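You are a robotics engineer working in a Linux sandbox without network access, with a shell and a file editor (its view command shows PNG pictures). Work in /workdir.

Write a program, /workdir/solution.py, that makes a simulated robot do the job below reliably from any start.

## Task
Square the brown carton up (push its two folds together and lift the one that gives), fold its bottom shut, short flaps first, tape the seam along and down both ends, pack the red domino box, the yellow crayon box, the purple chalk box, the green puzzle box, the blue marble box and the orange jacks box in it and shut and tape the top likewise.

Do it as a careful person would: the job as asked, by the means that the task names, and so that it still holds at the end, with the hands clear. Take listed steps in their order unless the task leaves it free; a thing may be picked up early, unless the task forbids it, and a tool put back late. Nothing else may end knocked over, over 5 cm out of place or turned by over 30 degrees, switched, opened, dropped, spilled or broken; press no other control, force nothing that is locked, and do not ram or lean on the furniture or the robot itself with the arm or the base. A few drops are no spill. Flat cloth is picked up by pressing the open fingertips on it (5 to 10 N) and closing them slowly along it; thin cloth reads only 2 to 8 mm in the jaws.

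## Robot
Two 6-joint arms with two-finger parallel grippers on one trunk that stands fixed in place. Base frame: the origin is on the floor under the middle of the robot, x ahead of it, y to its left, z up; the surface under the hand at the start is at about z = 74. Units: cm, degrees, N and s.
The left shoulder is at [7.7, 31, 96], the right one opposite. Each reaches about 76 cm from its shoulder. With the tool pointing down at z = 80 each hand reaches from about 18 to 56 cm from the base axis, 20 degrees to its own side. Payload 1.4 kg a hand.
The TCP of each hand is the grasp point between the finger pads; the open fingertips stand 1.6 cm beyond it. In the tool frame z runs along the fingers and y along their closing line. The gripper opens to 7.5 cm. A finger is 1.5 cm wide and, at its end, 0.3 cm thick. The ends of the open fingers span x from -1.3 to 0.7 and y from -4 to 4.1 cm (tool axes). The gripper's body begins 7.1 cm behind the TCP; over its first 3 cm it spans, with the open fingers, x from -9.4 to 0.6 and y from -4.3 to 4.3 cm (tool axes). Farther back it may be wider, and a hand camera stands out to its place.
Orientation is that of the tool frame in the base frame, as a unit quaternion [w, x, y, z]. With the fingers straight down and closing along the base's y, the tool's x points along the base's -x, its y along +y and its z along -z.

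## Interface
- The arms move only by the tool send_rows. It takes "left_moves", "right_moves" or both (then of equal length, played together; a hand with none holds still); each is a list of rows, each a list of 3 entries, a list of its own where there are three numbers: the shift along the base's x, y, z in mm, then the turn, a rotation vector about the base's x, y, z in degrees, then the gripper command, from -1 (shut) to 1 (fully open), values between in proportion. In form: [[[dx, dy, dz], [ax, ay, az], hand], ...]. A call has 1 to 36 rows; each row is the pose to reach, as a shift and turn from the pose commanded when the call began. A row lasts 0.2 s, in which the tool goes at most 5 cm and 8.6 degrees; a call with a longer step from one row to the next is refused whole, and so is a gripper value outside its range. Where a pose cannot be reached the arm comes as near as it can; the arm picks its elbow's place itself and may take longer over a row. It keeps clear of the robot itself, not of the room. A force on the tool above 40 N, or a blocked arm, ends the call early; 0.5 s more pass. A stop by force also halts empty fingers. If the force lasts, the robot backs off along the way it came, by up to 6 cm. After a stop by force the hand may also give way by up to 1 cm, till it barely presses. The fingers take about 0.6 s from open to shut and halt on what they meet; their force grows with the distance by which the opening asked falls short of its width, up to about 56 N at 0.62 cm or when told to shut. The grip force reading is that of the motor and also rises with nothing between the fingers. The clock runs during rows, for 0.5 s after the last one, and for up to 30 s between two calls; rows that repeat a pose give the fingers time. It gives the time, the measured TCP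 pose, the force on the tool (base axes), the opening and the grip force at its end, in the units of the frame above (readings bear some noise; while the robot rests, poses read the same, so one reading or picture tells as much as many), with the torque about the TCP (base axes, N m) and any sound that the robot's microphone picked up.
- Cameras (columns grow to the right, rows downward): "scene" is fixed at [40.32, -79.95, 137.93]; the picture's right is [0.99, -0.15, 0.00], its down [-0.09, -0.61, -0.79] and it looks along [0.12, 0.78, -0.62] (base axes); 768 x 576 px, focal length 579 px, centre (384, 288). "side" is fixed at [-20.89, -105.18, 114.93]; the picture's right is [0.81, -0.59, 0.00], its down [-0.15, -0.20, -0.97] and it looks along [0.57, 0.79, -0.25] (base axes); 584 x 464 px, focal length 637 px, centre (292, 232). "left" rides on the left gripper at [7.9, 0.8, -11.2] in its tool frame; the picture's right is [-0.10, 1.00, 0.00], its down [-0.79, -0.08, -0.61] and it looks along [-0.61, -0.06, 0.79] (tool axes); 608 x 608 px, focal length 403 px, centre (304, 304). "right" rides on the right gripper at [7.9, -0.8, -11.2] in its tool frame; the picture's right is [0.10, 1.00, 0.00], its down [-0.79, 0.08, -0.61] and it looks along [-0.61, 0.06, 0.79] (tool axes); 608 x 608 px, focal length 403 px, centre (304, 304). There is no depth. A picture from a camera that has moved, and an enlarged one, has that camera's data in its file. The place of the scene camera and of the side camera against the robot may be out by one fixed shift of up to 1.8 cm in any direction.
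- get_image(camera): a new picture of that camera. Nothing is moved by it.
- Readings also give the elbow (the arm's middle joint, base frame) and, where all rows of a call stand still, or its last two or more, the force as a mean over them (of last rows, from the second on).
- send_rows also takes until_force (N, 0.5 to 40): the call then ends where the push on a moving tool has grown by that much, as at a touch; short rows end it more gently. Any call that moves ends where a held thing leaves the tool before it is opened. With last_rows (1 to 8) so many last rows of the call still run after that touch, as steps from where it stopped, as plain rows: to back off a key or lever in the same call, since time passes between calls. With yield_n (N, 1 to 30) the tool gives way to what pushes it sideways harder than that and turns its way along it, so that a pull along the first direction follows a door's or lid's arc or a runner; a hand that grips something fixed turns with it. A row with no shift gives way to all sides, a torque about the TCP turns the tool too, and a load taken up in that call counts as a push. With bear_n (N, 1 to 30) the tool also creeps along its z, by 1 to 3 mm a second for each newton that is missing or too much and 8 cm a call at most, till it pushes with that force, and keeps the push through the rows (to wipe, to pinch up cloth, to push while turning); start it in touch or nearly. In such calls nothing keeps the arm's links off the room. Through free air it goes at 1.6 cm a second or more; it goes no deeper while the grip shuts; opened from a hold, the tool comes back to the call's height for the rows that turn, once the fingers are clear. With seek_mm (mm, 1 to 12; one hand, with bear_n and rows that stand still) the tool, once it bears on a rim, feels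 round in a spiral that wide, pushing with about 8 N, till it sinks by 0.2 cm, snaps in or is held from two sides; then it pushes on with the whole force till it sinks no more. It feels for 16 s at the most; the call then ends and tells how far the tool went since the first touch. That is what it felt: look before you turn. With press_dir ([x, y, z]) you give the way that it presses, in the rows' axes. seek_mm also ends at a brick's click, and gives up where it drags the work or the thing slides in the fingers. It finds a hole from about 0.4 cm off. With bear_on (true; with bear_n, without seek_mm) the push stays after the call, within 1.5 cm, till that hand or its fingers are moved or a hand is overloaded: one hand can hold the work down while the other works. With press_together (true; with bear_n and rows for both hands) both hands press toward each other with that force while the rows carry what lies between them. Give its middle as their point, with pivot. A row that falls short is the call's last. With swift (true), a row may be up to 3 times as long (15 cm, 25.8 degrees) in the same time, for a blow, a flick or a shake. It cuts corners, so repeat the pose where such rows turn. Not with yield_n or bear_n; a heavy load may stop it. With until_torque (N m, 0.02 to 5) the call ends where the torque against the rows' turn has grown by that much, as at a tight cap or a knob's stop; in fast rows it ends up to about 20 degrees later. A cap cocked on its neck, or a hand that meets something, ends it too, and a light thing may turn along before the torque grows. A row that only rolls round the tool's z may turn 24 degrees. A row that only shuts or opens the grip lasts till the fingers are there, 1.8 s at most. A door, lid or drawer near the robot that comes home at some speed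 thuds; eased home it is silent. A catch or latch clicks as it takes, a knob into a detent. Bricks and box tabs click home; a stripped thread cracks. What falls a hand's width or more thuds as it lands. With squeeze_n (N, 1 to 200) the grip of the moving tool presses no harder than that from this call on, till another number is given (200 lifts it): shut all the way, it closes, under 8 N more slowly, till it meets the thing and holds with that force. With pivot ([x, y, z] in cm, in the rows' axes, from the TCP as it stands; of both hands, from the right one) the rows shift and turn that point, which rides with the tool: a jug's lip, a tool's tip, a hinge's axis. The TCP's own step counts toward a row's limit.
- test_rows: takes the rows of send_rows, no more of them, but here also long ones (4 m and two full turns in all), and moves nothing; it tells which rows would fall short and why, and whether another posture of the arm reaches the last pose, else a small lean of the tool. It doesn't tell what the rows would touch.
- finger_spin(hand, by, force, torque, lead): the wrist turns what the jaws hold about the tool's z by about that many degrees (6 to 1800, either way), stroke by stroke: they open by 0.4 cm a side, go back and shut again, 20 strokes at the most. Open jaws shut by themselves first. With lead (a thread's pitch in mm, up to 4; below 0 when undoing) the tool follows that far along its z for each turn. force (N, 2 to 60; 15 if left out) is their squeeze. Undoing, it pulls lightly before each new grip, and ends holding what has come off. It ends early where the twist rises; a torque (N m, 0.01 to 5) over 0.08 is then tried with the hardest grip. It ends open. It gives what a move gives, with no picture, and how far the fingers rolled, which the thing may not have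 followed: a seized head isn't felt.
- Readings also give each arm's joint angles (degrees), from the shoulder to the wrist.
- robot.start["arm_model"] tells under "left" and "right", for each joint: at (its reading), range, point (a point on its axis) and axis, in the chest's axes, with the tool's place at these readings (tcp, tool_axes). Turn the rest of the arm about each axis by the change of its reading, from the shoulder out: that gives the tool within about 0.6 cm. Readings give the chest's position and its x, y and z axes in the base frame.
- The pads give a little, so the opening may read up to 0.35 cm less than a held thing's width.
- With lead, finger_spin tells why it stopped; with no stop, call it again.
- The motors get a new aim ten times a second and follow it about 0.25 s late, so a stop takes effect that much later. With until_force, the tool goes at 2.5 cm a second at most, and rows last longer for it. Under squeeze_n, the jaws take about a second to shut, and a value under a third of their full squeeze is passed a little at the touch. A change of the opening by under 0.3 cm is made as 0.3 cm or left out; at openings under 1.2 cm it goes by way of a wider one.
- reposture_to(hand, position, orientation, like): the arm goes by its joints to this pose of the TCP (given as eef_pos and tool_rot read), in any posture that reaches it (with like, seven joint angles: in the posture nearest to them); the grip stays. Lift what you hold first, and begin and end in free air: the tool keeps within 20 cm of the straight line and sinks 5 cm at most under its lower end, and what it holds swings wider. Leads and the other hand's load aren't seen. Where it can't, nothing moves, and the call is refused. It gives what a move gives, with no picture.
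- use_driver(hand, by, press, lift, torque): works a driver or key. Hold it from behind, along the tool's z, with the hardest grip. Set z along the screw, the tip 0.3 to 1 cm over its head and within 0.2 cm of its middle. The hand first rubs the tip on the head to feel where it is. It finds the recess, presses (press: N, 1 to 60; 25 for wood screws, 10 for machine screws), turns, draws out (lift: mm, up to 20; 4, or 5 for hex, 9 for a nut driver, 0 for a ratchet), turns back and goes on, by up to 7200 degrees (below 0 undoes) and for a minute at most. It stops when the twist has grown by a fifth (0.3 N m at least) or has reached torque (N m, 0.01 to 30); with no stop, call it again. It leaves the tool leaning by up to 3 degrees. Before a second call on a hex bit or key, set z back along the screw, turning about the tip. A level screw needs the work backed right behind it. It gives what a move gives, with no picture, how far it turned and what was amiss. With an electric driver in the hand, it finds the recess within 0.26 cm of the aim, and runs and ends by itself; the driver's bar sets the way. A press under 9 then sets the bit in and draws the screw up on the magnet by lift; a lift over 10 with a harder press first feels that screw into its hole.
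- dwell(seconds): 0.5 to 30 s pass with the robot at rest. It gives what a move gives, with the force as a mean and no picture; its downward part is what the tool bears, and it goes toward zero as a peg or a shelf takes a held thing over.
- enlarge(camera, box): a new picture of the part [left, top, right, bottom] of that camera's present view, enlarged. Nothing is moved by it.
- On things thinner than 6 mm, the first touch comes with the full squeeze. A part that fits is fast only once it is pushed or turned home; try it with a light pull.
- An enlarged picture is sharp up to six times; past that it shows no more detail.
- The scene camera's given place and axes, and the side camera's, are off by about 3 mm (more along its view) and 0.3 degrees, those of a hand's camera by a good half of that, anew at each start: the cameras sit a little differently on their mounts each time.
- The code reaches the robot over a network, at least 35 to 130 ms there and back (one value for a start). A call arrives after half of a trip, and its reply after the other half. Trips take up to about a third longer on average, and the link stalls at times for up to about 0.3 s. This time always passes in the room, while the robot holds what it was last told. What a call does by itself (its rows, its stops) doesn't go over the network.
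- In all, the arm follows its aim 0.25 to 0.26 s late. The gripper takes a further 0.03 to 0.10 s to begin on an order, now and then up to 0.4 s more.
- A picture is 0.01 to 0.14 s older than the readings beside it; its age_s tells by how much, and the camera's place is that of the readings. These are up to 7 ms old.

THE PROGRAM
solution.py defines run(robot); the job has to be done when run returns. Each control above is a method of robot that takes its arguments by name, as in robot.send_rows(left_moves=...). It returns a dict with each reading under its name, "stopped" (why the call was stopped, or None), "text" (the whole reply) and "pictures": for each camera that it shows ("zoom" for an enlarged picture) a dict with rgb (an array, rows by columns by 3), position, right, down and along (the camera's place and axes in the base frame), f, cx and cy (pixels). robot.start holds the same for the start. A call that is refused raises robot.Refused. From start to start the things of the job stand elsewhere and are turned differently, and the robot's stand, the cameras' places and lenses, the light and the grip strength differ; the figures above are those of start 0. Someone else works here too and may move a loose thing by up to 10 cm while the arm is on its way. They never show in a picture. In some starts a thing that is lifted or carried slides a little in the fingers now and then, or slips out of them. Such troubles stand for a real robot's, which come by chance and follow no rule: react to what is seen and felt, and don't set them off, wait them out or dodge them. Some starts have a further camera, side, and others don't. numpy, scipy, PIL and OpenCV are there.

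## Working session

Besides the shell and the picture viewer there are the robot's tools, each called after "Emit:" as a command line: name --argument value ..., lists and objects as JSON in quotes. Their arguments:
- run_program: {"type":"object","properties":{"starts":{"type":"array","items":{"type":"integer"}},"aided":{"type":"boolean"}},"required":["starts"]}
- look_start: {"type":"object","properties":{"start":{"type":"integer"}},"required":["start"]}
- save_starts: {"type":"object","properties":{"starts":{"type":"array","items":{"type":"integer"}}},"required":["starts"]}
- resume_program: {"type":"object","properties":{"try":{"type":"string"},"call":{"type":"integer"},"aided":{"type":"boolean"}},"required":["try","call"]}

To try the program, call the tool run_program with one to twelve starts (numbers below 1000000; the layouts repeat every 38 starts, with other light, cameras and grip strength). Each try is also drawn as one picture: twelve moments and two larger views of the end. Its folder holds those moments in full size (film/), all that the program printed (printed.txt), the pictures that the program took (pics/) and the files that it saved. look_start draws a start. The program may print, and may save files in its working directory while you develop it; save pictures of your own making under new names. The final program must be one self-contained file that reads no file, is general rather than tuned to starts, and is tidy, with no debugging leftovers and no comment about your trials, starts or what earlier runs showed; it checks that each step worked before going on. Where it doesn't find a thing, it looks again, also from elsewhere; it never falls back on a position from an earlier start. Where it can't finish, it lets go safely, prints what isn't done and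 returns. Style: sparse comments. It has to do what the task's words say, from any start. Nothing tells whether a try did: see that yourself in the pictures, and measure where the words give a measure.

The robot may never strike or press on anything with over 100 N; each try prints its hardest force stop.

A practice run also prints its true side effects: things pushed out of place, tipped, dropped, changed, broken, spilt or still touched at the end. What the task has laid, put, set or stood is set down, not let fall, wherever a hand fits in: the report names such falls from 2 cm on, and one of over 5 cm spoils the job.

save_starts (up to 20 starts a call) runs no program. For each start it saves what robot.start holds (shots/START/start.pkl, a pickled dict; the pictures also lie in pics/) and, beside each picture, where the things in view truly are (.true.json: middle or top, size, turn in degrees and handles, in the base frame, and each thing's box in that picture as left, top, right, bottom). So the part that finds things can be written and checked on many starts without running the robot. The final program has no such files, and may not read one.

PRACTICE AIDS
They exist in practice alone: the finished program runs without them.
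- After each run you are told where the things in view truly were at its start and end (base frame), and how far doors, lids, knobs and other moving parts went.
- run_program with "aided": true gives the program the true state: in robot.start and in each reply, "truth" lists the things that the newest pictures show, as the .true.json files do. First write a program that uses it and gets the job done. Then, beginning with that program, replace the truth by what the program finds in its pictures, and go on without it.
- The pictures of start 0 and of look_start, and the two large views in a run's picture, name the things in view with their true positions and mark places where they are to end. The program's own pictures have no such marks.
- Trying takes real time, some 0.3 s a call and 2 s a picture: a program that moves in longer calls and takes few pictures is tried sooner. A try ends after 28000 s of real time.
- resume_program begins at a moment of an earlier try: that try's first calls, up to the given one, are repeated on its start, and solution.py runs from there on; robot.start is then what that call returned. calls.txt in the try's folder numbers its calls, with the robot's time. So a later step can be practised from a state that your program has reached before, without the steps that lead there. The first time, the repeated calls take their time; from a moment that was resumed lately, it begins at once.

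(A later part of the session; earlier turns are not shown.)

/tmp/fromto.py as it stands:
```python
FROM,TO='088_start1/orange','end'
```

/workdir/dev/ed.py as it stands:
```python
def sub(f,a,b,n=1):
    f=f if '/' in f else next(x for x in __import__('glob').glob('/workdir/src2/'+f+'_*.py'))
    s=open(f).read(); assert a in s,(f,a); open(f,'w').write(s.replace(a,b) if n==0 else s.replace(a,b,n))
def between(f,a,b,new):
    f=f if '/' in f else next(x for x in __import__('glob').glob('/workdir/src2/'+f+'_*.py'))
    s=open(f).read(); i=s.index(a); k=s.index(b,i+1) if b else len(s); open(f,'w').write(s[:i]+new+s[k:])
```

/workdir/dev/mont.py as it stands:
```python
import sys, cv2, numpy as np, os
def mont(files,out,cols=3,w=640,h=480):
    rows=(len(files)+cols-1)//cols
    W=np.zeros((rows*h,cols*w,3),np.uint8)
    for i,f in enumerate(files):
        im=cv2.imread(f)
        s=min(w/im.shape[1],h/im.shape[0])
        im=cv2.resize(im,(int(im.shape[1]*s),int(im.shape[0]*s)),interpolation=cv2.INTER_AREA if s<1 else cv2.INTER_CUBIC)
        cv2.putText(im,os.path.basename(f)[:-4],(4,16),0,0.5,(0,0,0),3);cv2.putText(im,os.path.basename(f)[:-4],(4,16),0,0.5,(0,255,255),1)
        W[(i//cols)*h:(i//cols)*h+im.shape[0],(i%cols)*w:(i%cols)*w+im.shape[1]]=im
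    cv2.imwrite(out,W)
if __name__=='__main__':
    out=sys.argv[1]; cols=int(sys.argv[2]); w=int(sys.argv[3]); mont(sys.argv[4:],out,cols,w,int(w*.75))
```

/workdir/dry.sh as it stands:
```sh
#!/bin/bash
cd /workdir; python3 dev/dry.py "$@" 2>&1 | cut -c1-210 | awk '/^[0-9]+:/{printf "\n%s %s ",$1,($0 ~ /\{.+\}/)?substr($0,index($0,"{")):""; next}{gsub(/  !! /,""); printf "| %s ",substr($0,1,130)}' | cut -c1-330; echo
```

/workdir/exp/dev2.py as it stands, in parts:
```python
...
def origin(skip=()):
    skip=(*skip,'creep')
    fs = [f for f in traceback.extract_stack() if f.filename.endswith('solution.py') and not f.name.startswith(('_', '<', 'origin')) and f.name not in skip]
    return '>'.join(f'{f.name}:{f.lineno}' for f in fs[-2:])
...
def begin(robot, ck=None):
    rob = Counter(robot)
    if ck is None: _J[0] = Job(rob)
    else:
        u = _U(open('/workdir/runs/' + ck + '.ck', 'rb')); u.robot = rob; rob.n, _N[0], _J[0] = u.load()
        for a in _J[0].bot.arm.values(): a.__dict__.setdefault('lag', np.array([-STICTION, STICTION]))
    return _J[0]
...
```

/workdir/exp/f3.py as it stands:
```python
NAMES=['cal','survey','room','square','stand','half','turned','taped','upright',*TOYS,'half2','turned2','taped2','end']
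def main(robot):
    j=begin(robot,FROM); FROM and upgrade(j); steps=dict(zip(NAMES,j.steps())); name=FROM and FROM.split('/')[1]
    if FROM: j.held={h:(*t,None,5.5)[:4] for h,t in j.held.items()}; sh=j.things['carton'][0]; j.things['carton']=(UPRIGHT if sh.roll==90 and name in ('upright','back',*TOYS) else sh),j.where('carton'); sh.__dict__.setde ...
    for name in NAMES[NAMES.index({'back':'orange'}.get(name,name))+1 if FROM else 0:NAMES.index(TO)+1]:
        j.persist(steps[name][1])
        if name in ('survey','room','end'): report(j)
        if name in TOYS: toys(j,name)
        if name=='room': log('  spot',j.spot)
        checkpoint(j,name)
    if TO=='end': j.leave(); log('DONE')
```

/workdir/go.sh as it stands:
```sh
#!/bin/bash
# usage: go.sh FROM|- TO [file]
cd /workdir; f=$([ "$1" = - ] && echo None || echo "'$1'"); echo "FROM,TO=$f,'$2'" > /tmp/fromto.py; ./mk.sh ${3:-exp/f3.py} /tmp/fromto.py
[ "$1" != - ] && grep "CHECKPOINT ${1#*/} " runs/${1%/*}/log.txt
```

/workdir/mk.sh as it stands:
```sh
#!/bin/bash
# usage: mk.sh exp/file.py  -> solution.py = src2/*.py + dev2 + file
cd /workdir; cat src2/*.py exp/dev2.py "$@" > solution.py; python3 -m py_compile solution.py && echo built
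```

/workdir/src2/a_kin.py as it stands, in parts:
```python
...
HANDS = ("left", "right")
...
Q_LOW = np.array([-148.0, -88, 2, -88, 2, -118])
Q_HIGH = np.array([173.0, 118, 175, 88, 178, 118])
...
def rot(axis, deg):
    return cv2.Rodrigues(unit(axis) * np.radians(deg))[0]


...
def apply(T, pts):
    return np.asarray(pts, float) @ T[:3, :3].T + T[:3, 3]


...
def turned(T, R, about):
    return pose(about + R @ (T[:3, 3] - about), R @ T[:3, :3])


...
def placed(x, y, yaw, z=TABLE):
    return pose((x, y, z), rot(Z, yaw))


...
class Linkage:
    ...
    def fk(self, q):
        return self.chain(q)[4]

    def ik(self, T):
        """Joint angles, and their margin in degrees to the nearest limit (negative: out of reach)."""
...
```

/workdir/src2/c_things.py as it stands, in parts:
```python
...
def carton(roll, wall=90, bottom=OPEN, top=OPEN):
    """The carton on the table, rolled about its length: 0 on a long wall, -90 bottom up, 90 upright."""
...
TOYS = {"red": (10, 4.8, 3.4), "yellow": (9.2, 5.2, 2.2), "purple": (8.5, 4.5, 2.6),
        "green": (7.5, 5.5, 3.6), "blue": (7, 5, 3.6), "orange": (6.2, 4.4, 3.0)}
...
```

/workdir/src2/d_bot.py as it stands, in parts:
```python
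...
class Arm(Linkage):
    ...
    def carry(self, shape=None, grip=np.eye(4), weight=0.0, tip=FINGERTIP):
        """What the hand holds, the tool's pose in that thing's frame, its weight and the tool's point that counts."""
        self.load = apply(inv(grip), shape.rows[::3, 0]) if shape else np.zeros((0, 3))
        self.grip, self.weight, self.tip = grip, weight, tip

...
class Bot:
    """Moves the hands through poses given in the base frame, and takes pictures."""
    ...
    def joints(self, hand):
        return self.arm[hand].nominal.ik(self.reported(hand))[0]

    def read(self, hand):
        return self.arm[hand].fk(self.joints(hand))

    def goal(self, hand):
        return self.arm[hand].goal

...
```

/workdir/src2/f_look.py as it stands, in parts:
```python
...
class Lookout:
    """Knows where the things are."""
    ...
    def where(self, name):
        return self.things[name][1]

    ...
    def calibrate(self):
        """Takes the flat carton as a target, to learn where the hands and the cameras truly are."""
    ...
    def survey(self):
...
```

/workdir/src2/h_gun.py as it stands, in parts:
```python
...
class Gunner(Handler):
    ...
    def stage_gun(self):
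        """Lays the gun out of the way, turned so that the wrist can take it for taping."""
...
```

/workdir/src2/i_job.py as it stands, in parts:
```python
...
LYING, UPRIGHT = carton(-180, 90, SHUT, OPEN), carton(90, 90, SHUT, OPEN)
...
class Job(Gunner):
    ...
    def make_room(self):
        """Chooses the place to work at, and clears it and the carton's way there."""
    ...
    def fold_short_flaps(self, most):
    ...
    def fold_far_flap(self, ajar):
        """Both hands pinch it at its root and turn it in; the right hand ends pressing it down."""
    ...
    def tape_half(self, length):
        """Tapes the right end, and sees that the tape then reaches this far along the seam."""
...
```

```bash
cd /workdir && sed -n 138,206p src2/a_kin.py; cat > exp/t1.py <<'EOF'
def main(robot):
    j=begin(robot); b=j.bot; j.calibrate(); j.survey(); j.make_room(); j.stage_gun()
    for n in TOYS: j.things.pop(n)
    Bot.view=lambda *a,**k: None
    def see(self,shapes=None,guess=None,*a,**k): self.things['carton']=((shapes or [self.things['carton'][0]])[0],self.where('carton') if guess is None else guess); return []
    Lookout.see_carton=see; Lookout.glance=lambda *a,**k: None
    global log
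    L=[]; olog=log; log=lambda *a: L.append(' '.join(map(str,a)))
    home={h:b.goal(h) for h in HANDS}; gun=j.things['gun']; res=[]
    for sh,(x,y,w) in product((carton(-90),UPRIGHT),POSES):
        for h,a in b.arm.items(): a.goal=home[h]; a.sent=a.nominal.fk(a.ik(a.goal)[0]); a.push=0*Z; a.carry(); a.turning=a.ik(a.goal)[0]
        j.held={}; j.things['gun']=gun; j.things['carton']=sh,placed(x,y,w); L.clear(); j._w={}
        for step in (lambda:j.fold_short_flaps(120),lambda:j.fold_far_flap(0),j.fold_near_flap,lambda:j.tape_half(12)):
            try: step()
            except Failure: break
        bad={}
        for l in L:
            if '!!' in l: f=l.split(); bad.setdefault(f[2].split('>')[-1] if 'travel' not in f[2] else l[10:70], l.split(']')[-2][-22:]+l.split(']')[-1] if 'REACH' in l else l.split()[-1] if 'ROOM' in l else '')
        if bad: res.append(f'{sh.roll} {x,y,w}: '+str(bad)[:200])
    open('/tmp/tol.txt','w').write('\n'.join(res)+'\n')
POSES=[(x,y,w) for x,y in ((43,-13),(41,-13),(45,-13),(47,-13),(43,-15),(43,-11)) for w in (-96,-90,-84)]
EOF
./go.sh - end exp/t1.py; time ./dry.sh 1 -f; cat /tmp/tol.txt
```

```text
class Linkage:
    """An arm's kinematics, with the errors of its joints' zeros and of its place."""

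    def __init__(self, hand):
        self.side = 1.0 if hand == "left" else -1.0
        self.offset, self.shift = np.zeros(6), np.zeros(3)

    @property
    def base(self):
        return vec(6, 30 * self.side, 96) + self.shift

    def chain(self, q):
        """Shoulder, elbow, wrist pitch joint, wrist centre and the tool's pose."""
        s, q = self.side, q + self.offset
        yaw = rot(Z, -s * q[0])
        shoulder = self.base + 2 * yaw[:, 0]
        elbow = shoulder + UPPER * yaw @ vec(sind(q[1]), 0, cosd(q[1]))
        a = q[1] + q[2] - FORE_BEND
        pitch = elbow + FORE * yaw @ vec(sind(a), 0, cosd(a))
        Rp = yaw @ rot(Y, q[1] + q[2] + q[3] - 180)
        wrist = pitch - WRIST * Rp[:, 2]
        R = Rp @ rot(X, s * (q[4] - 90)) @ rot(Z, s * q[5]) @ DOWN
        return shoulder, elbow, pitch, wrist, pose(wrist + R @ TCP_FROM_WRIST, R)

    def fk(self, q):
        return self.chain(q)[4]

    def ik(self, T):
        """Joint angles, and their margin in degrees to the nearest limit (negative: out of reach)."""
        s = self.side
        w = T[:3, 3] - T[:3, :3] @ TCP_FROM_WRIST - self.base
        yaw = atand(w[1], w[0])
        M = rot(Z, -yaw) @ T[:3, :3] @ DOWN
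        roll = -np.degrees(np.arcsin(np.clip(M[1, 2], -1, 1)))
        pitch, spin = atand(M[0, 2], M[2, 2]), atand(M[1, 0], M[1, 1])
        r, h = np.hypot(w[0], w[1]) - 2 + WRIST * sind(pitch), w[2] + WRIST * cosd(pitch)
        d = np.hypot(r, h)
        bend = np.degrees(np.arccos(np.clip((d * d - UPPER ** 2 - FORE ** 2) / (2 * UPPER * FORE), -1, 1)))
        q2 = atand(r, h) - atand(FORE * sind(bend), UPPER + FORE * cosd(bend))
        q3 = bend + FORE_BEND
        q = vec(-s * yaw, q2, q3, pitch + 180 - q2 - q3, 90 + s * roll, s * spin) - self.offset
        return q, min((q - Q_LOW).min(), (Q_HIGH - q).min(), 6 * (UPPER + FORE - 0.4 - d))

    def margin(self, *poses):
        return min(self.ik(T)[1] for T in poses)

    def give(self, q, force, point):
        """The degrees by which the joints give while they exert this force at a point of the tool."""
        s = self.side
        shoulder, elbow, pitch, wrist, T = self.chain(q)
        across = rot(Z, -s * q[0])[:, 1]
        axes = [-s * Z, across, across, across, s * np.cross(across, unit(pitch - wrist)), -s * T[:3, 2]]
        places = [self.base, shoulder, elbow, pitch, wrist, wrist]
        torque = np.einsum("ij,ij->i", axes, np.cross(apply(T, point) - places, force)) / 100
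        return np.degrees(torque / STIFFNESS)

    def eased(self, T, point=FINGERTIP, margin=3.0):
        """The pose, pitched about a point of the tool by as little as its reach asks for."""
        p = apply(T, point)
        across = np.cross(Z, apply(T, -TCP_FROM_WRIST) - self.base)
        best = None
        for deg in sorted(np.arange(-30, 61.0), key=abs):
            U = turned(T, rot(across, -deg), p)
            m = self.margin(U)
            if m >= margin:
                return U
            if best is None or m > best[0] + 0.2:
                best = m, U
        return best[1]
built

1:  | ROOM push_short_flaps:2003 left -0.8 | ROOM push_short_flaps:2003 right -0.8 | ROOM fold_near_flap:2089 left -0.3 | ROOM fold_near_flap:2093 left -0.9 | ROOM fold_near_flap:2093 right -0.9 

-90 (43, -13, -84): {'approach:1417>travel:827 the right hand cannot reach [ 45. -': ''}
-90 (41, -13, -84): {'approach:1417>travel:827 the right hand cannot reach [ 43. -': ''}
-90 (45, -13, -84): {'approach:1417>travel:827 the right hand cannot reach [ 47. -': ''}
-90 (47, -13, -84): {'approach:1417>travel:827 the right hand cannot reach [ 49. -': ''}
-90 (43, -15, -90): {'approach:1417>travel:827 the right hand cannot reach [ 43. -': ''}
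-90 (43, -15, -84): {'approach:1417>travel:827 the right hand cannot reach [ 45. -': ''}
-90 (43, -11, -84): {'approach:1417>travel:827 the right hand cannot reach [ 45. -': ''}
90 (43, -13, -84): {'approach:1417>travel:827 the right hand cannot reach [ 45. -': ''}
90 (41, -13, -84): {'approach:1417>travel:827 the right hand cannot reach [ 43. -': ''}
90 (45, -13, -84): {'approach:1417>travel:827 the right hand cannot reach [ 47. -': ''}
90 (47, -13, -84): {'approach:1417>travel:827 the right hand cannot reach [ 49. -': ''}
90 (43, -15, -90): {'approach:1417>travel:827 the right hand cannot reach [ 43. -': ''}
90 (43, -15, -84): {'approach:1417>travel:827 the right hand cannot reach [ 45. -': ''}
90 (43, -11, -84): {'approach:1417>travel:827 the right hand cannot reach [ 45. -': ''}
real	0m46.101s
user	0m45.374s
sys	0m0.349s
```

```bash
cd /workdir && cat > /tmp/e.py <<'EOF'
exec(open('/workdir/dev/ed.py').read())
sub('a','''        """The pose, pitched about a point of the tool by as little as its reach asks for."""
        p = apply(T, point)
''','''        """The pose, spun and pitched about a point of the tool by as little as its reach asks for."""
        p, spin = apply(T, point), self.ik(T)[0][5]
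        excess = np.clip(spin - np.clip(spin, Q_LOW[5] + margin + 1, Q_HIGH[5] - margin - 1), -14, 14)
        T = turned(T, rot(T[:3, 2], self.side * excess), p)
''')
EOF
python3 /tmp/e.py; sed -i 's/for w in (-96,-90,-84)\]/for w in (-99,-81)]+[(40,-16,-90),(40,-9,-90),(47,-17,-90),(47,-9,-90)]/' exp/t1.py; ./go.sh - end exp/t1.py; ./dry.sh 1 -f -e; cat /tmp/tol.txt
```

```text
built

1: {'fold_far_flap:2034': 15, 'push_short_flaps:2002': 13} | ROOM push_short_flaps:2005 left -0.8 | ROOM push_short_flaps:2005 right -0.8 | ROOM fold_near_flap:2091 left -0.3 | ROOM fold_near_flap:2095 left -0.9 | ROOM fold_near_flap:2095 right -0.9 
```

```bash
cd /workdir && cat > exp/t2.py <<'EOF'
_pl=Bot.play; Q={}
def _p2(self,poses,push=None,**o):
    k=origin(('play','move','press','settle','travel','playing','_p2','approach')).split('>')[-1].split(':')[0]
    for h,path in poses.items():
        qs=np.array([self.arm[h].ik(T)[0] for T in path[-1:]]); lo,hi=Q.get((k,h),(qs[0],qs[0])); Q[k,h]=np.minimum(lo,qs.min(0)),np.maximum(hi,qs.max(0))
    _pl(self,poses,push,**o)
Bot.play=_p2
POSES=[(43,-13,-90)]; _m=main
def main(robot):
    _m(robot); open('/tmp/tol.txt','w').write('\n'.join(f'{k} {lo.round().astype(int)} {hi.round().astype(int)}' for k,(lo,hi) in Q.items() if k[0] in ('push_short_flaps','fold_far_flap','fold_near_flap','hold_down','go')))
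EOF
cat exp/t1.py exp/t2.py > /tmp/t.py; ./go.sh - end /tmp/t.py; ./dry.sh 1 -f >/dev/null; cat /tmp/tol.txt
```

```text
built
('push_short_flaps', 'left') [ 23  21  52  17  40 -53] [ 42  53 103  60  71 -45]
('push_short_flaps', 'right') [ -16   21   77   41   36 -114] [ 11  36 104  85  65 -77]
('fold_far_flap', 'left') [ 25   9  39 -85  41 -80] [ 46  51 142  60  96 -51]
('fold_far_flap', 'right') [  0 -17  69 -37  46 -90] [ 10  29 153  68  66 -78]
('fold_near_flap', 'left') [ 41  17  61  11  61 -42] [ 54  47 105  47  80 -40]
('fold_near_flap', 'right') [  4  21  86  33  46 -84] [  9  28 106  64  46 -78]
('go', 'right') [-32 -26 110 -39  54   7] [ 11 -10 155  12  94  34]
('hold_down', 'left') [ 36  35  56  29  59 -47] [ 41  46  85  51  61 -42]
```

```bash
cd /workdir && grep -h "STOP" runs/088_start[1-8]/log.txt | cut -c1-210; python3 - <<'EOF'
import pickle,numpy as np
np.set_printoptions(precision=1,suppress=True,linewidth=200)
s=pickle.load(open('shots/1/start.pkl','rb')); print([j['range'] for j in s['arm_model']['right']['joints']] if 'joints' in s['arm_model']['right'] else s['arm_model']['right'])
def load(p):
    f=open(p,'rb'); out=[]
    while True:
        try: out.append(pickle.load(f))
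        except EOFError: return out
import re
for st in (1,4):
    J={r[0]:r for r in load(f'runs/088_start{st}/joints.pk')}
    for l in open(f'runs/088_start{st}/trace.txt'):
        if 'take:' in l and 'travel' in l and ' r [' in l:
            n=int(l.split()[0]); r=J[n][3]['right']
            if abs(r[0][3])>80: print(st,n,r[0],r[1])
EOF
```

```text
  !! STOP pick_gun:1611>take:1228 row 8 (row 8: joint 4 at its end (1 is at the shoulder); short by 1.0 cm and 3.0 degrees)
  !! STOP stow:2173>jaws:803 row 1 (row 1: the arm can't take that pose from this posture; short by 0.0 cm and 4.0 degrees)
  !! STOP fold_and_tape:2138>fold_far_flap:2036 stopped in row 9 (right hand): the force on the tool passed its limit at 44 N (the readings are from after the stop); the commande
  !! STOP tape_half:2113>strip:1672 stopped in row 29 (right hand): the held thing left the tool; the commanded pose is now the measured one
  !! STOP see_carton:1107>glance:1056 row 13 (row 13: the arm can't take that pose from this posture; short by 3.2 cm and 4.0 degrees)
  !! STOP pick_gun:1611>take:1228 row 13 (row 13: joint 4 at its end (1 is at the shoulder); short by 2.3 cm and 7.0 degrees)
  !! STOP slide:1538>clamp:1510 stopped in row 6 (left hand): the arm was blocked (hand on something outside); the commanded pose is now the measured one
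  !! STOP slide:1538>clamp:1510 stopped in row 4 (left hand): the arm was blocked (hand on something outside); the commanded pose is now the measured one
  !! STOP up_the_wall:1663>go:1654 stopped in row 5 (right hand): the held thing left the tool; the commanded pose is now the measured one
  !! STOP slide:1538>clamp:1505 stopped in row 2 (right hand): the arm was blocked (hand on something outside); the commanded pose is now the measured one
  !! STOP slide:1538>clamp:1505 stopped in row 2 (right hand): the arm was blocked (hand on something outside); the commanded pose is now the measured one
{'at': [18.85, 17.34, 0.0, 91.12, 71.24, 89.4, 18.61], 'range': [[-148.0, 173.0], [-88.0, 118.0], [0.0, 0.0], [2.0, 175.0], [-88.0, 88.0], [2.0, 178.0], [-118.0, 118.0]], 'point': [[6.0, -30.0, -4.09], [7.89, -29.35, 0.0], [7.89, -29.35, 0.0], [15.34, -26.81, 25.2], [39.13, -18.69, 23.13], [42.91, -17.4, 15.75], [39.17, -18.64, 12.2]], 'axis': [[0.0, 0.0, 1.0], [-0.323, 0.9464, 0.0], [0.0, 0.0, 0.0], [-0.323, 0.9464, 0.0], [-0.323, 0.9464, 0.0], [-0.9464, -0.323, -0.0053], [0.0016, 0.0115, -0.9999]], 'slides': [False, False, False, False, False, False, False], 'tcp': [34.8, -18.51, -0.9], 'tool_axes': [[-1.0, -0.0042, -0.0017], [-0.0042, 0.9999, 0.0115], [0.0016, 0.0115, -0.9999]]}
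1 501 [  1.4   0.5  81.9  82.8  71.  -56.4] [-48.8  64.9  40.   69.2  75.   97. ]
```

```bash
cd /workdir && python3 - <<'EOF'
import pickle,numpy as np
np.set_printoptions(precision=1,suppress=True,linewidth=200)
G={}; exec(open('src2/a_kin.py').read(),G)
def load(p):
    f=open(p,'rb'); out=[]
    while True:
        try: out.append(pickle.load(f))
        except EOFError: return out
def show(st,n,h):
    J={r[0]:r for r in load(f'runs/088_start{st}/joints.pk')}; r=J[n]; L=G['Linkage'](h); T0=L.fk(r[3][h][0])
    print(st,n,'from',r[3][h][0],'ended',r[3][h][1])
    for k,row in enumerate(r[2][h+'_moves']):
        T=G['pose'](T0[:3,3]+np.array(row[0])/10,G['from_rotvec'](np.array(row[1]))@T0[:3,:3]); q,m=L.ik(T)
        if k%2==1 and k<18: print('  ',k+1,q,round(m,1))
import re
for st,pat in ((1,'pick_gun'),(4,'pick_gun'),(3,'glance')):
    txt=open(f'runs/088_start{st}/trace.txt').read().splitlines()
    for l in txt:
        if ('take:1228>travel' in l or 'glance:1056>travel' in l) and ' e[0. 0. 0.] r0' in l: print(l); show(st,int(l.split()[0]),'right' if ' r [' in l else 'left')
EOF
```

```text
322 take:1228>travel:858 l [ 41.6 -10.2  90.6] e[-0.1  0.5 -0.8] r1 w3.56 p[ -0.  -0. -24.] r [ 41.4 -24.4 107.4] e[0. 0. 0.] r0 w5.51
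1 322 from [ 26.  -19.2  97.1  76.   89.8   1.3] ended [ 8.4 16.4 58.6 85.9 94.5 30.7]
   2 [ 20.  -12.   94.3  73.9  88.    9.1] 14.1
   4 [14.  -5.7 90.2 73.1 86.8 16.9] 14.9
   6 [ 8.1  0.7 86.1 72.4 85.6 24.6] 15.6
   8 [ 2.1  7.1 82.  71.7 84.5 32.4] 16.3
   10 [-3.9 13.5 77.9 71.  83.3 40.1] 17.0
   12 [-9.8 19.9 73.8 70.3 82.1 47.9] 17.7
   14 [-15.8  26.3  69.7  69.6  80.9  55.6] 18.4
   16 [-21.8  32.7  65.6  68.9  79.7  63.4] 19.1
   18 [-27.7  39.   61.5  68.1  78.5  71.1] 19.9
305 take:1228>travel:858 l [41.3 -8.4 90.5] e[-0.3 -0.  -0.9] r1 w3.65 p[ -0.  -0. -24.] r [ 47.1 -27.6 103.6] e[0. 0. 0.] r0 w5.51
4 305 from [ 29.1 -15.7  97.4  75.2  91.8  -2.6] ended [-0.  30.  49.4 86.8 93.8 46.3]
   2 [23.  -8.  92.1 74.  90.1  4.8] 14.0
   4 [17.2 -2.7 89.  73.  89.1 13. ] 15.0
   6 [11.5  2.7 85.8 71.9 88.  21.1] 16.1
   8 [ 5.7  8.1 82.7 70.9 87.  29.3] 17.1
   10 [-0.  13.4 79.6 69.9 85.9 37.4] 18.1
   12 [-5.7 18.8 76.5 68.8 84.9 45.6] 19.2
   14 [-11.5  24.2  73.3  67.8  83.8  53.7] 20.2
   16 [-17.2  29.5  70.2  66.8  82.8  61.9] 21.2
   18 [-23.   34.9  67.1  65.7  81.7  70. ] 22.3
495 glance:1056>travel:858 l [ 49.9   5.2 111.4] e[0. 0. 0.] r0 w3.6
3 495 from [-16.2  32.1  71.8  48.1  97.    0.3] ended [ 36.2  41.2  18.9  79.9 105.7  -7. ]
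   2 [ -4.3  30.6  65.8  48.4 105.7  -2.8] 29.0
   4 [  2.6  29.9  64.4  52.4 104.8  -2.6] 27.3
   6 [  9.6  29.2  62.9  56.5 102.3  -2.1] 25.6
   8 [16.5 28.5 61.4 60.6 99.8 -1.6] 24.0
   10 [23.4 27.9 60.  64.6 97.4 -1.1] 22.4
   12 [30.4 27.2 58.5 68.7 94.9 -0.6] 19.3
   14 [37.3 26.5 57.  72.8 92.4 -0.2] 15.2
   16 [44.2 25.8 55.6 76.8 90.   0.3] 11.2
   18 [47.7 25.5 54.8 78.9 88.7  0.6] 9.1
```

```bash
cd /workdir && awk '$1>=399 && $1<=446' runs/088_start4/trace.txt | cut -c1-175; awk '/CHECKPOINT half /{p=1} /CHECKPOINT turned /{exit} p' runs/088_start4/log.txt | cut -c1-150
```

```text
399 clamp:1502>jaws:803 l [ 31.3   1.3 105.6] e[ 0.3 -0.   0.2] r1 w0.0 r [ 23.6 -20.4 101.7] e[-0.2  0.1  0.1] r2 w0.0
400 approach:1417>travel:858 l [40.7  4.4 90.3] e[-0.   0.  -0.2] r0 w0.0
401 approach:1417>travel:858 r [ 41.2 -24.   90.2] e[-0.   0.  -0.3] r1 w0.0
407 slide:1538>clamp:1504 l [40.8  3.5 85.6] e[0.1 0.2 0.1] r0 w0.0 r [ 41.1 -23.1  85.4] e[-0.1 -0.1 -0.1] r0 w0.0
408 clamp:1505>settle:778 l [40.9  3.4 85.8] e[0.2 0.  0.3] r0 w0.0
409 clamp:1505>settle:778 l [40.6  3.4 85.5] e[-0.1  0.   0. ] r1 w0.0
410 slide:1538>clamp:1506 l [40.8  1.3 86. ] e[ 0.  -0.6  0.5] r1 w0.0 p[ 0. -6. -0.] r [ 40.8 -21.   85.7] e[-0.4  0.5  0.2] r2 w0.0 p[-0.  6. -0.]
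411 slide:1538>clamp:1510 l [37.1 -1.2 85.1] e[-0.4 -0.  -0.4] r1 w0.0 p[ 2. -6. -0.] r [ 47.2 -21.5  85.9] e[0.6 0.4 0.4] r3 w0.0 p[-2.  6. -0.]
412 slide:1538>clamp:1510 l [34.9 -5.4 85.2] e[0. 0. 0.] r0 w0.0 r [ 52. -21.  86.] e[0. 0. 0.] r0 w0.0
413 let_go:1304>jaws:803 l [34.9 -5.4 85.2] e[-0.1 -0.  -0. ] r0 w0.0
414 recover:2233>let_go:1306 l [34.7 -5.6 85.3] e[-0.2 -0.2  0.1] r1 w0.0
415 let_go:1304>jaws:803 r [ 52.1 -21.   86. ] e[ 0.1 -0.   0. ] r0 w0.0
416 recover:2233>let_go:1306 r [ 52.1 -21.1  85.9] e[ 0.  -0.1 -0.1] r0 w0.0
417 let_go:1308>back_off:796 l [32.9 -4.3 89.8] e[-0.3 -0.2  0. ] r1 w0.0
418 let_go:1308>back_off:796 r [ 52.1 -22.5  90. ] e[ 0.3  0.3 -0.8] r1 w0.0
420 stand_back:885>travel:858 l [23.9 39.6 99.7] e[ 0.2 -0.  -0.2] r1 w0.0
422 stand_back:885>travel:858 r [ 34.4 -29.9 100.5] e[-0.   0.1 -0. ] r1 w0.0
424 glance:1056>travel:858 l [ 32.4  -0.6 105.7] e[-0.2 -0.1  0.2] r1 w0.0
427 glance:1056>travel:858 r [ 24.8 -21.4 101.9] e[-0.1 -0.   0.3] r0 w0.0
430 clamp:1502>jaws:803 l [ 32.4  -0.7 105.7] e[-0.1 -0.1  0.3] r1 w0.0 r [ 24.8 -21.4 101.8] e[-0.1 -0.   0.2] r0 w0.0
431 approach:1417>travel:858 l [53.  -2.4 89.7] e[-0.   0.2 -0.8] r1 w0.0
432 approach:1417>travel:858 r [ 37.9 -18.3  90.1] e[-0.2  0.1 -0.3] r1 w0.0
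438 slide:1538>clamp:1504 l [52.4 -3.  84.9] e[ 0.   0.3 -0.6] r1 w0.0 r [ 38.6 -17.6  85.3] e[-0.2  0.1 -0.2] r1 w0.0
439 clamp:1505>settle:778 l [52.2 -3.1 84.5] e[-0.2  0.1 -0.9] r1 w0.0 r [ 38.7 -17.7  85.3] e[-0.1  0.  -0.2] r0 w0.0
440 clamp:1505>settle:778 l [52.4 -3.3 85.3] e[ 0.1 -0.  -0.2] r0 w0.0
441 slide:1538>clamp:1506 l [50.6 -4.8 85.2] e[-0.7 -0.4 -0.3] r1 w0.0 p[-4. -4. -0.] r [ 40.4 -16.6  86.3] e[0.6 0.  0.9] r2 w0.0 p[ 4.  4. -0.]
442 slide:1538>clamp:1510 l [46.7 -3.7 85.1] e[-0.9  0.1 -0.4] r3 w0.0 p[-2. -6. -0.] r [ 44.1 -19.1  86.3] e[ 2.1 -0.6  0.8] r5 w0.0 p[ 2.  6. -0.]
443 slide:1538>clamp:1510 l [42.8 -4.3 85.2] e[-1.3 -0.3 -0.3] r3 w0.0 p[ 0. -6. -0.] r [ 46.2 -19.8  86.1] e[ 1.8 -0.2  0.6] r4 w0.0 p[-0.  6. -0.]
444 slide:1538>clamp:1510 l [40.  -5.7 85.5] e[0. 0. 0.] r0 w0.0 r [ 48.  -19.8  85.8] e[0. 0. 0.] r0 w0.0
445 let_go:1304>jaws:803 l [40.  -5.7 85.5] e[-0.  0. -0.] r0 w0.0
446 recover:2233>let_go:1306 l [39.7 -5.8 85.6] e[-0.3 -0.1  0.1] r1 w0.0
CHECKPOINT half call 398 t 654.3 real 694
  !! STOP slide:1538>clamp:1510 stopped in row 6 (left hand): the arm was blocked (hand on something outside); the commanded pose is now the measured 
  !! FAIL slide:1538>clamp:1510 stopped in row 6 (left hand): the arm was blocked (hand on something outside); the commanded pose is
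  see persist:2252>recover:2244 (43.0,-13.0,-44)->(45.5,-10.6,-43) r-90 w90 n917 sh0.67 sc0.40 v3 | [40.6, -16.7, 86.1] yaw -43.0 tilt 90 wall 87.4 bb
  !! STOP slide:1538>clamp:1510 stopped in row 4 (left hand): the arm was blocked (hand on something outside); the commanded pose is now the measured 
  !! FAIL slide:1538>clamp:1510 stopped in row 4 (left hand): the arm was blocked (hand on something outside); the commanded pose is
  see persist:2252>recover:2244 (43.6,-12.4,24)->(44.8,-12.0,29) r-90 w90 n829 sh0.64 sc0.48 v3 | [48.3, -19.7, 86.1] yaw 28.0 tilt 90 wall 87.4 bbf=9
  see slide:1538>clamp:1516 (43.0,-13.0,90)->(48.9,-12.8,89) r-90 w90 n779 sh0.59 sc0.21 v3 | [57.1, -13.9, 86.1] yaw 90.0 tilt 90 wall 87.4 bbf=90 fb
  see slide:1538>clamp:1516 (43.0,-13.0,90)->(45.1,-12.3,94) r-90 w90 n918 sh0.64 sc0.26 v3 | [53.2, -13.2, 86.1] yaw 94.0 tilt 90 wall 87.4 bbf=90 fb
  see slide:1538>clamp:1516 (43.0,-13.0,90)->(45.3,-12.4,93) r-90 w90 n917 sh0.68 sc0.26 v3 | [53.4, -13.3, 86.1] yaw 93.0 tilt 90 wall 87.4 bbf=90 fb
  see slide:1538>clamp:1516 (43.0,-13.0,90)->(45.9,-13.1,94) r-90 w90 n922 sh0.60 sc0.32 v3 | [54.0, -13.3, 86.1] yaw 94.0 tilt 90 wall 87.4 bbf=90 fb
  see slide:1538>clamp:1516 (43.0,-13.0,90)->(46.0,-12.3,93) r-90 w90 n920 sh0.66 sc0.27 v3 | [54.1, -13.3, 86.1] yaw 92.0 tilt 90 wall 87.4 bbf=90 fb
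  see slide:1538>clamp:1516 (43.0,-13.0,90)->(46.0,-12.4,92) r-90 w90 n922 sh0.66 sc0.28 v3 | [54.2, -13.3, 86.1] yaw 92.0 tilt 90 wall 87.4 bbf=90 fb
```

```bash
cd /workdir && awk '$1>=470 && $1<=600' runs/088_start4/trace.txt | grep -E "clamp:15(06|10|13|14)" | cut -c1-4,15-175 | head -16; ls runs/088_start4/s0[5-7]*scene.png | xargs -n1 basename | tr '\n' ' '
```

```text
474 >clamp:1506 l [54.9 -6.6 84.2] e[-0.5 -0.4 -1.3] r1 w0.0 p[-5. -3. -0.] r [ 34.9 -17.5  86.2] e[0.4 0.2 0.7] r2 w0.0 p[ 5.  3. -0.]
475 >clamp:1510 l [51.7 -3.3 84.5] e[-0.1  0.4 -1. ] r1 w0.0 p[-4. -5. -0.] r [ 38.  -21.3  86.1] e[ 1.2 -0.4  0.6] r3 w0.0 p[ 4.  5. -0.]
476 >clamp:1510 l [46.9 -1.8 84.5] e[-0.7  0.1 -1. ] r2 w0.0 p[-2. -6. -0.] r [ 41.1 -23.8  85.7] e[ 1.4 -0.5  0.3] r4 w0.0 p[ 2.  6. -0.]
477 >clamp:1510 l [42.3 -1.9 85.1] e[-0.7 -0.3 -0.4] r2 w0.0 p[-0. -6. -0.] r [ 44.  -24.6  85.7] e[ 1.  -0.2  0.2] r3 w0.0 p[ 0.  6. -0.]
478 >clamp:1513 l [43.4 -1.4 85.5] e[-0.3 -0.1 -0. ] r1 w0.0 p[-0. -6. -0.] r [ 42.1 -24.1  84.8] e[ 0.1  0.1 -0.6] r0 w0.0 p[ 0.  6. -0.]
479 >clamp:1514 l [42.7 -1.  84.9] e[-0.3  0.  -0.6] r1 w0.0 r [ 43.8 -24.9  85.8] e[0.8 0.  0.3] r2 w0.0
503 >clamp:1506 l [49.3 -1.6 86.1] e[ 0.1 -0.5  0.6] r2 w0.0 p[-0. -6. -0.] r [ 48.3 -24.1  85. ] e[-0.3  0.6 -0.5] r2 w0.0 p[ 0.  6. -0.]
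504 >clamp:1510 l [42.9 -1.6 84.8] e[-0.1  0.2 -0.7] r1 w0.0 p[-0. -6. -0.] r [ 42.8 -24.2  84.8] e[-0.2  0.2 -0.7] r2 w0.0 p[ 0.  6. -0.]
505 >clamp:1513 l [43.2 -1.9 84.9] e[ 0.1  0.2 -0.6] r0 w0.0 p[-0. -6. -0.] r [ 43.8 -24.6  85.3] e[ 0.6  0.  -0.2] r1 w0.0 p[ 0.  6. -0.]
506 >clamp:1514 l [43.  -1.5 85.1] e[-0.  -0.2 -0.4] r0 w0.0 r [ 43.  -24.9  84.9] e[ 0.   0.  -0.6] r1 w0.0
528 >clamp:1506 l [44.4 -0.9 86.3] e[ 0.1 -0.5  0.8] r2 w0.0 p[ 0. -6. -0.] r [ 45.7 -23.7  85.3] e[-0.2  0.6 -0.2] r2 w0.0 p[-0.  6. -0.]
529 >clamp:1510 l [43.6 -1.5 86.1] e[0.6 0.1 0.6] r2 w0.0 p[-0. -6. -0.] r [ 42.5 -24.1  84.9] e[-0.5  0.3 -0.6] r3 w0.0 p[ 0.  6. -0.]
530 >clamp:1513 l [42.4 -1.6 85.1] e[ 0.1  0.1 -0.4] r1 w0.0 p[-0. -6. -0.] r [ 43.7 -24.4  85.3] e[ 0.2  0.3 -0.2] r1 w0.0 p[ 0.  6. -0.]
531 >clamp:1514 l [42.8 -1.3 85.5] e[-0.2 -0.2  0. ] r0 w0.0 r [ 43.1 -24.9  84.9] e[ 0.1  0.1 -0.6] r1 w0.0
552 >clamp:1506 l [45.1 -1.  86.3] e[ 0.5 -0.5  0.8] r2 w0.0 p[ 0. -6. -0.] r [ 45.7 -23.8  85.2] e[-0.2  0.6 -0.3] r2 w0.0 p[-0.  6. -0.]
553 >clamp:1510 l [43.4 -1.4 85.9] e[0.4 0.2 0.4] r2 w0.0 p[-0. -6. -0.] r [ 42.6 -24.1  85.3] e[-0.4  0.3 -0.2] r2 w0.0 p[ 0.  6. -0.]
s050_see_carton_scene.png s052_see_carton_scene.png s054_see_carton_scene.png s058_approach_scene.png s061_see_gun_held_scene.png s063_see_gun_held_scene.png s066_see_carton_scene.png s067_see_carton_scene.png s070_approach_scene.png s073_see_carton_scene.png s076_approach_scene.png s079_see_carton_scene.png 
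```

```bash
cd /workdir && cat > dev/rows.py <<'EOF'
import pickle,numpy as np,sys
np.set_printoptions(precision=1,suppress=True,linewidth=200)
G={}; exec(open('/workdir/src2/a_kin.py').read(),G)
def load(p):
    f=open(p,'rb'); out=[]
    while True:
        try: out.append(pickle.load(f))
        except EOFError: return out
J={r[0]:r for r in load(f'/workdir/runs/{sys.argv[1]}/joints.pk')}; h=sys.argv[2]
for n in map(int,sys.argv[3:]):
    r=J[n]; L=G['Linkage'](h); T0=L.fk(r[3][h][0]); print(n,'from',r[3][h][0],'ended',r[3][h][1]); R=r[2][h+'_moves']
    for k,row in enumerate(R):
        T=G['pose'](T0[:3,3]+np.array(row[0])/10,G['from_rotvec'](np.array(row[1]))@T0[:3,:3]); q,m=L.ik(T)
        if k%max(1,len(R)//6)==0: print('  ',k+1,q,round(m,1))
EOF
python3 dev/rows.py 088_start4 left 412 444; grep -E "^(412|444)" runs/088_start4/calls.txt | cut -c1-250
```

```text
412 from [ 30.3  18.9 136.5 -42.2  58.4  60.2] ended [ 47.5  17.2 145.2 -48.9  91.6  81.6]
   1 [ 32.7  17.9 138.9 -46.   63.9  64.4] 36.1
   2 [ 35.4  17.  140.9 -49.   69.7  68.3] 34.1
   3 [ 38.3  16.3 142.5 -51.3  75.7  72.1] 32.5
   4 [ 41.4  15.8 143.7 -52.9  81.9  75.8] 31.3
   5 [ 44.6  15.4 144.4 -53.8  88.3  79.4] 30.6
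   6 [ 47.9  15.3 144.6 -54.   94.7  83. ] 30.4
444 from [ 33.6  25.5 112.3 -12.4  68.2  77.9] ended [ 39.9  20.9 123.3 -15.1  82.6  90. ]
   1 [ 35.2  23.6 115.4 -15.4  71.7  81.5] 36.5
   2 [ 36.9  21.9 118.2 -18.   75.4  85.1] 32.9
   3 [ 38.8  20.2 120.7 -20.3  79.3  88.7] 29.3
   4 [ 40.7  18.8 122.9 -22.1  83.3  92.3] 25.7
412 677.9 s send_rows
444 734.8 s send_rows
```

```bash
cd /workdir && sed -n '14,84p;202,288p' src2/b_see.py; grep -h "gun" runs/088_start3/log.txt | tail -3 | cut -c1-200; ls runs/088_start3/s*.png | tail -22 | xargs -n1 basename | tr '\n' ' '
```

```text
class Prism:
    """An upright convex prism in the frame T."""

    def __init__(self, outline, low, high, colour, T=np.eye(4)):
        flat, n = np.asarray(outline, float), len(outline)
        side = np.roll(flat, -1, 0) - flat
        normals = np.vstack([np.column_stack([side[:, 1], -side[:, 0], np.zeros(n)]), -Z, Z])
        self.normals = normals / np.linalg.norm(normals, axis=1, keepdims=True) @ T[:3, :3].T
        self.corners = apply(T, np.vstack([np.column_stack([flat, np.full(n, z)]) for z in (low, high)]))
        self.limits = (self.corners @ self.normals.T).max(0)
        self.colour = colour
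        self.edges = [e for i in range(n) for e in
                      ((i, (i + 1) % n, i, n), (n + i, n + (i + 1) % n, i, n + 1), (i, n + i, i, (i - 1) % n))]

    def outside(self, pts):
        return (pts @ self.normals.T - self.limits).max(-1)

    def hides(self, pts, eye):
        room, rate = self.limits - 0.02 - pts @ self.normals.T, (eye - pts) @ self.normals.T
        t = room / np.where(np.abs(rate) < 1e-9, 1e-9, rate)
        return np.where(rate < 0, t, 0).max(1, initial=0) < np.where(rate >= 0, t, 1).min(1, initial=1)


def block(xs, ys, zs, colour, T=np.eye(4)):
    (a, b), (c, d) = sorted(xs), sorted(ys)
    return Prism([(a, c), (b, c), (b, d), (a, d)], *sorted(zs), colour, T)


def disc(centre, radius, zs, colour):
    return Prism([(centre[0] + radius * cosd(a), centre[1] + radius * sind(a)) for a in range(0, 360, 15)],
                 *zs, colour)


class Shape:
    """A thing made of prisms, with points strewn along its edges."""

    def __init__(self, parts, spacing):
        self.parts, rows, colours = parts, [], []
        for part in parts:
            for i, j, f, g in part.edges:
                a, b = part.corners[i], part.corners[j]
                n = int(np.linalg.norm(b - a) / spacing + 0.5)
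                rows += [(a + (b - a) * (k + 0.5) / n, unit(b - a), part.normals[f], part.normals[g])
                         for k in range(n)]
                colours += [part.colour] * n
        rows = np.array(rows)
        p, n1, n2 = rows[:, 0], rows[:, 2], rows[:, 3]
        buried = [np.min([part.outside(p + 0.07 * d) for part in parts], 0) < 0 for d in (n1 - n2, n2 - n1)]
        keep = ~(buried[0] | buried[1])
        self.rows, self.colours = rows[keep], np.array(colours)[keep]
        self.corners = np.vstack([part.corners for part in parts])

    def hides(self, pts, eye):
        return np.any([part.hides(pts, eye) for part in self.parts], 0)

    def seen_from(self, eye):
        """The edge points in sight, the way across each edge, whether it is on the outline, and its colour."""
        p, along, n1, n2 = self.rows.transpose(1, 0, 2)
        a, b = ((eye - p) * n1).sum(1) > 0, ((eye - p) * n2).sum(1) > 0
        across = np.cross(along, eye - p)
        across /= np.linalg.norm(across, axis=1, keepdims=True) + 1e-9
        across *= np.sign((across * (n1 + n2)).sum(1))[:, None]
        keep = np.where((n1 * n2).sum(1) > 0.9, a ^ b, a | b)
        keep[keep] = ~self.hides(p[keep], eye)
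        p, along, across = p[keep], along[keep], across[keep]
        return p, along, across, ~self.hides(p + 0.12 * across, eye), self.colours[keep]

    def clearance(self, pts):
        return np.min([part.outside(pts) for part in self.parts], 0)


def slid(T, x):
    """The pose after a slide over the table: along x, along y, and a turn about its own origin."""
    return pose(T[:3, 3] + (x[0], x[1], 0), rot(Z, x[2]) @ T[:3, :3])


class Sighting:
    """A pose of a shape, with the number of its edge points in sight, the share that fits and its doubt in cm."""

    def __init__(self, views, shape, T, reaches=(0.8, 0.5, 0.3, 0.2), move=slid, doubt=(3.0, 3.0, 30.0)):
        x = np.zeros(len(doubt))
        for reach in reaches:
            pairs = [(v, *v.edges(shape, move(T, x), reach)) for v in views]
            scales = [np.linalg.norm(v.T[:3, 3] - T[:3, 3]) / v.f for v in views]

            def misses(x):
                U = move(T, x)
                return np.concatenate([((v.project(apply(U, p)) - at) * n).sum(1) * scale
                                       for (v, p, at, n, _), scale in zip(pairs, scales)])

            x, H = robust_fit(misses, x, reach / 2, np.array(doubt) * 8)
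        self.shape, self.T, self.count = shape, move(T, x), sum(pair[4] for pair in pairs)
        self.share = (np.abs(misses(x)) < 0.2).sum() / max(self.count, 1)
        self.doubt = 0.4 * np.sqrt(np.diag(np.linalg.inv(H))[:2].sum())
        scores = np.array([v.agreement(shape, self.T, np.zeros((1, 3)), 0.35) for v in views])[..., 0]
        self.score = scores[:, 0].sum() / max(scores[:, 1].sum(), 0.3)
        self.merit = self.score + self.share
        found = sum(len(v.edges(shape, self.T, 0.35)[0]) for v in views) / max(self.count, 1)
        self.fair = self.count >= 40 and self.doubt < 0.3 and found + self.score > 0.5
        self.sure = self.fair and self.share > 0.55 and self.score > 0.25


def locate(views, shape, guess, reach, turn):
    """Looks for the shape on the table, up to reach (cm) and turn (degrees) from the guess."""
    radius = np.linalg.norm(shape.corners[:, :2], axis=1).max()
    step, poses = float(np.clip(reach / 3, 0.5, min(2.0, radius / 4))), [guess]
    while True:
        pace = np.degrees(1.3 * step / radius)
        grid = step * np.arange(-int(reach / step + 0.5), int(reach / step + 0.5) + 1)
        shifts = np.array([(x, y, 0) for x in grid for y in grid])
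        ranked = []
        for T in poses:
            for yaw in pace * np.arange(-int(turn / pace + 0.5), int(turn / pace + 0.5) + 1):
                U = slid(T, (0, 0, yaw))
                score = sum(v.agreement(shape, U, shifts, 0.8 * step)[0] for v in views)
                ranked.append((score.max(), shifted(U, shifts[score.argmax()])))
        ranked.sort(key=lambda r: -r[0])
        poses = []
        for score, T in ranked:
            apart = all(gap(T, U)[0] > 1.5 * step or gap(T, U)[1] > 2.5 * pace for U in poses)
            if apart and len(poses) < 3 and score >= ranked[0][0] - 0.3 * abs(ranked[0][0]):
                poses.append(T)
        if step <= 0.7:
            return max((Sighting(views, shape, T) for T in poses), key=lambda s: s.merit)
        step, reach, turn = step / 2, step, pace


def from_above(view, colour, height=0.0):
    """For each cell of a level over the table: whether the view shows it, and how much it is of the colour."""
    pixels = view.project(CELLS + height * Z)
    free = view.sample(view.free, pixels)
    return free, free * view.sample(view.likeness(colour), pixels)


def spots(view, colour, height, size, count):
    """Where patches of a colour, about that many cm across, lie at a height over the table."""
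    heat = ndimage.gaussian_filter(from_above(view, colour, height)[1], 0.7 * size)
    peaks = np.argwhere((heat == ndimage.maximum_filter(heat, int(2 * size))) & (heat > 0.15))
    return [CELLS[i, j] for i, j in sorted(peaks, key=lambda p: -heat[p[0], p[1]])[:count]]


class Tabletop:
    """The outline of the table, from the views that show its colour."""

    def __init__(self, views):
        seen, blue = np.sum([from_above(v, "table") for v in views], 0)
        solid = ndimage.binary_opening((blue > 0.7 * seen) & (seen > 0.9), iterations=3)
        labels, count = ndimage.label(solid)
        sizes = np.bincount(labels.ravel())
        keep = solid & (sizes[labels] > 0.15 * sizes[1:].max(initial=0))
        if not keep.any():
            raise Failure("the table is not to be seen")
        self.outline = Prism(cv2.convexHull(CELLS[keep][:, :2].astype(np.float32))[:, 0], -1e3, 1e3, "table")
        self.bare = blue > 0.5 * seen

    def inset(self, pts):
        """How far inside the table's edge the outermost of the points lies."""
        return -self.outline.outside(np.asarray(pts, float)).max()
  !! FAIL find:1280>search:1091 the gun is not to be found
  !! FAIL find:1280>search:1091 the gun is not to be found
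ABORT Failure('the gun is not to be found') [('main', 2454), ('persist', 2253), ('tape_on', 2143), ('stage_gun', 1592), ('move_gun', 1567), ('take', 1232), ('find', 1280), ('search', 1091)]
s095_see_carton_left.png s096_see_carton_right.png s097_take_right.png s098_search_scene.png s099_search_scene.png s100_search_right.png s101_search_right.png s102_search_right.png s103_search_right.png s104_search_right.png s105_search_right.png s106_search_right.png s107_search_left.png s108_search_left.png s109_search_right.png s110_search_left.png s111_search_left.png s112_search_left.png s113_search_left.png s114_search_left.png s115_search_left.png s116_abort_snap.png 
```

```bash
cd /workdir && python3 dev/mont.py pics/a.png 3 460 runs/088_start3/s09[78]*.png runs/088_start3/s100*.png $(ls runs/088_start4/s*search_scene.png | head -1) $(ls runs/088_start4/s*search_right.png | head -2)
```

```text
(no output)
```

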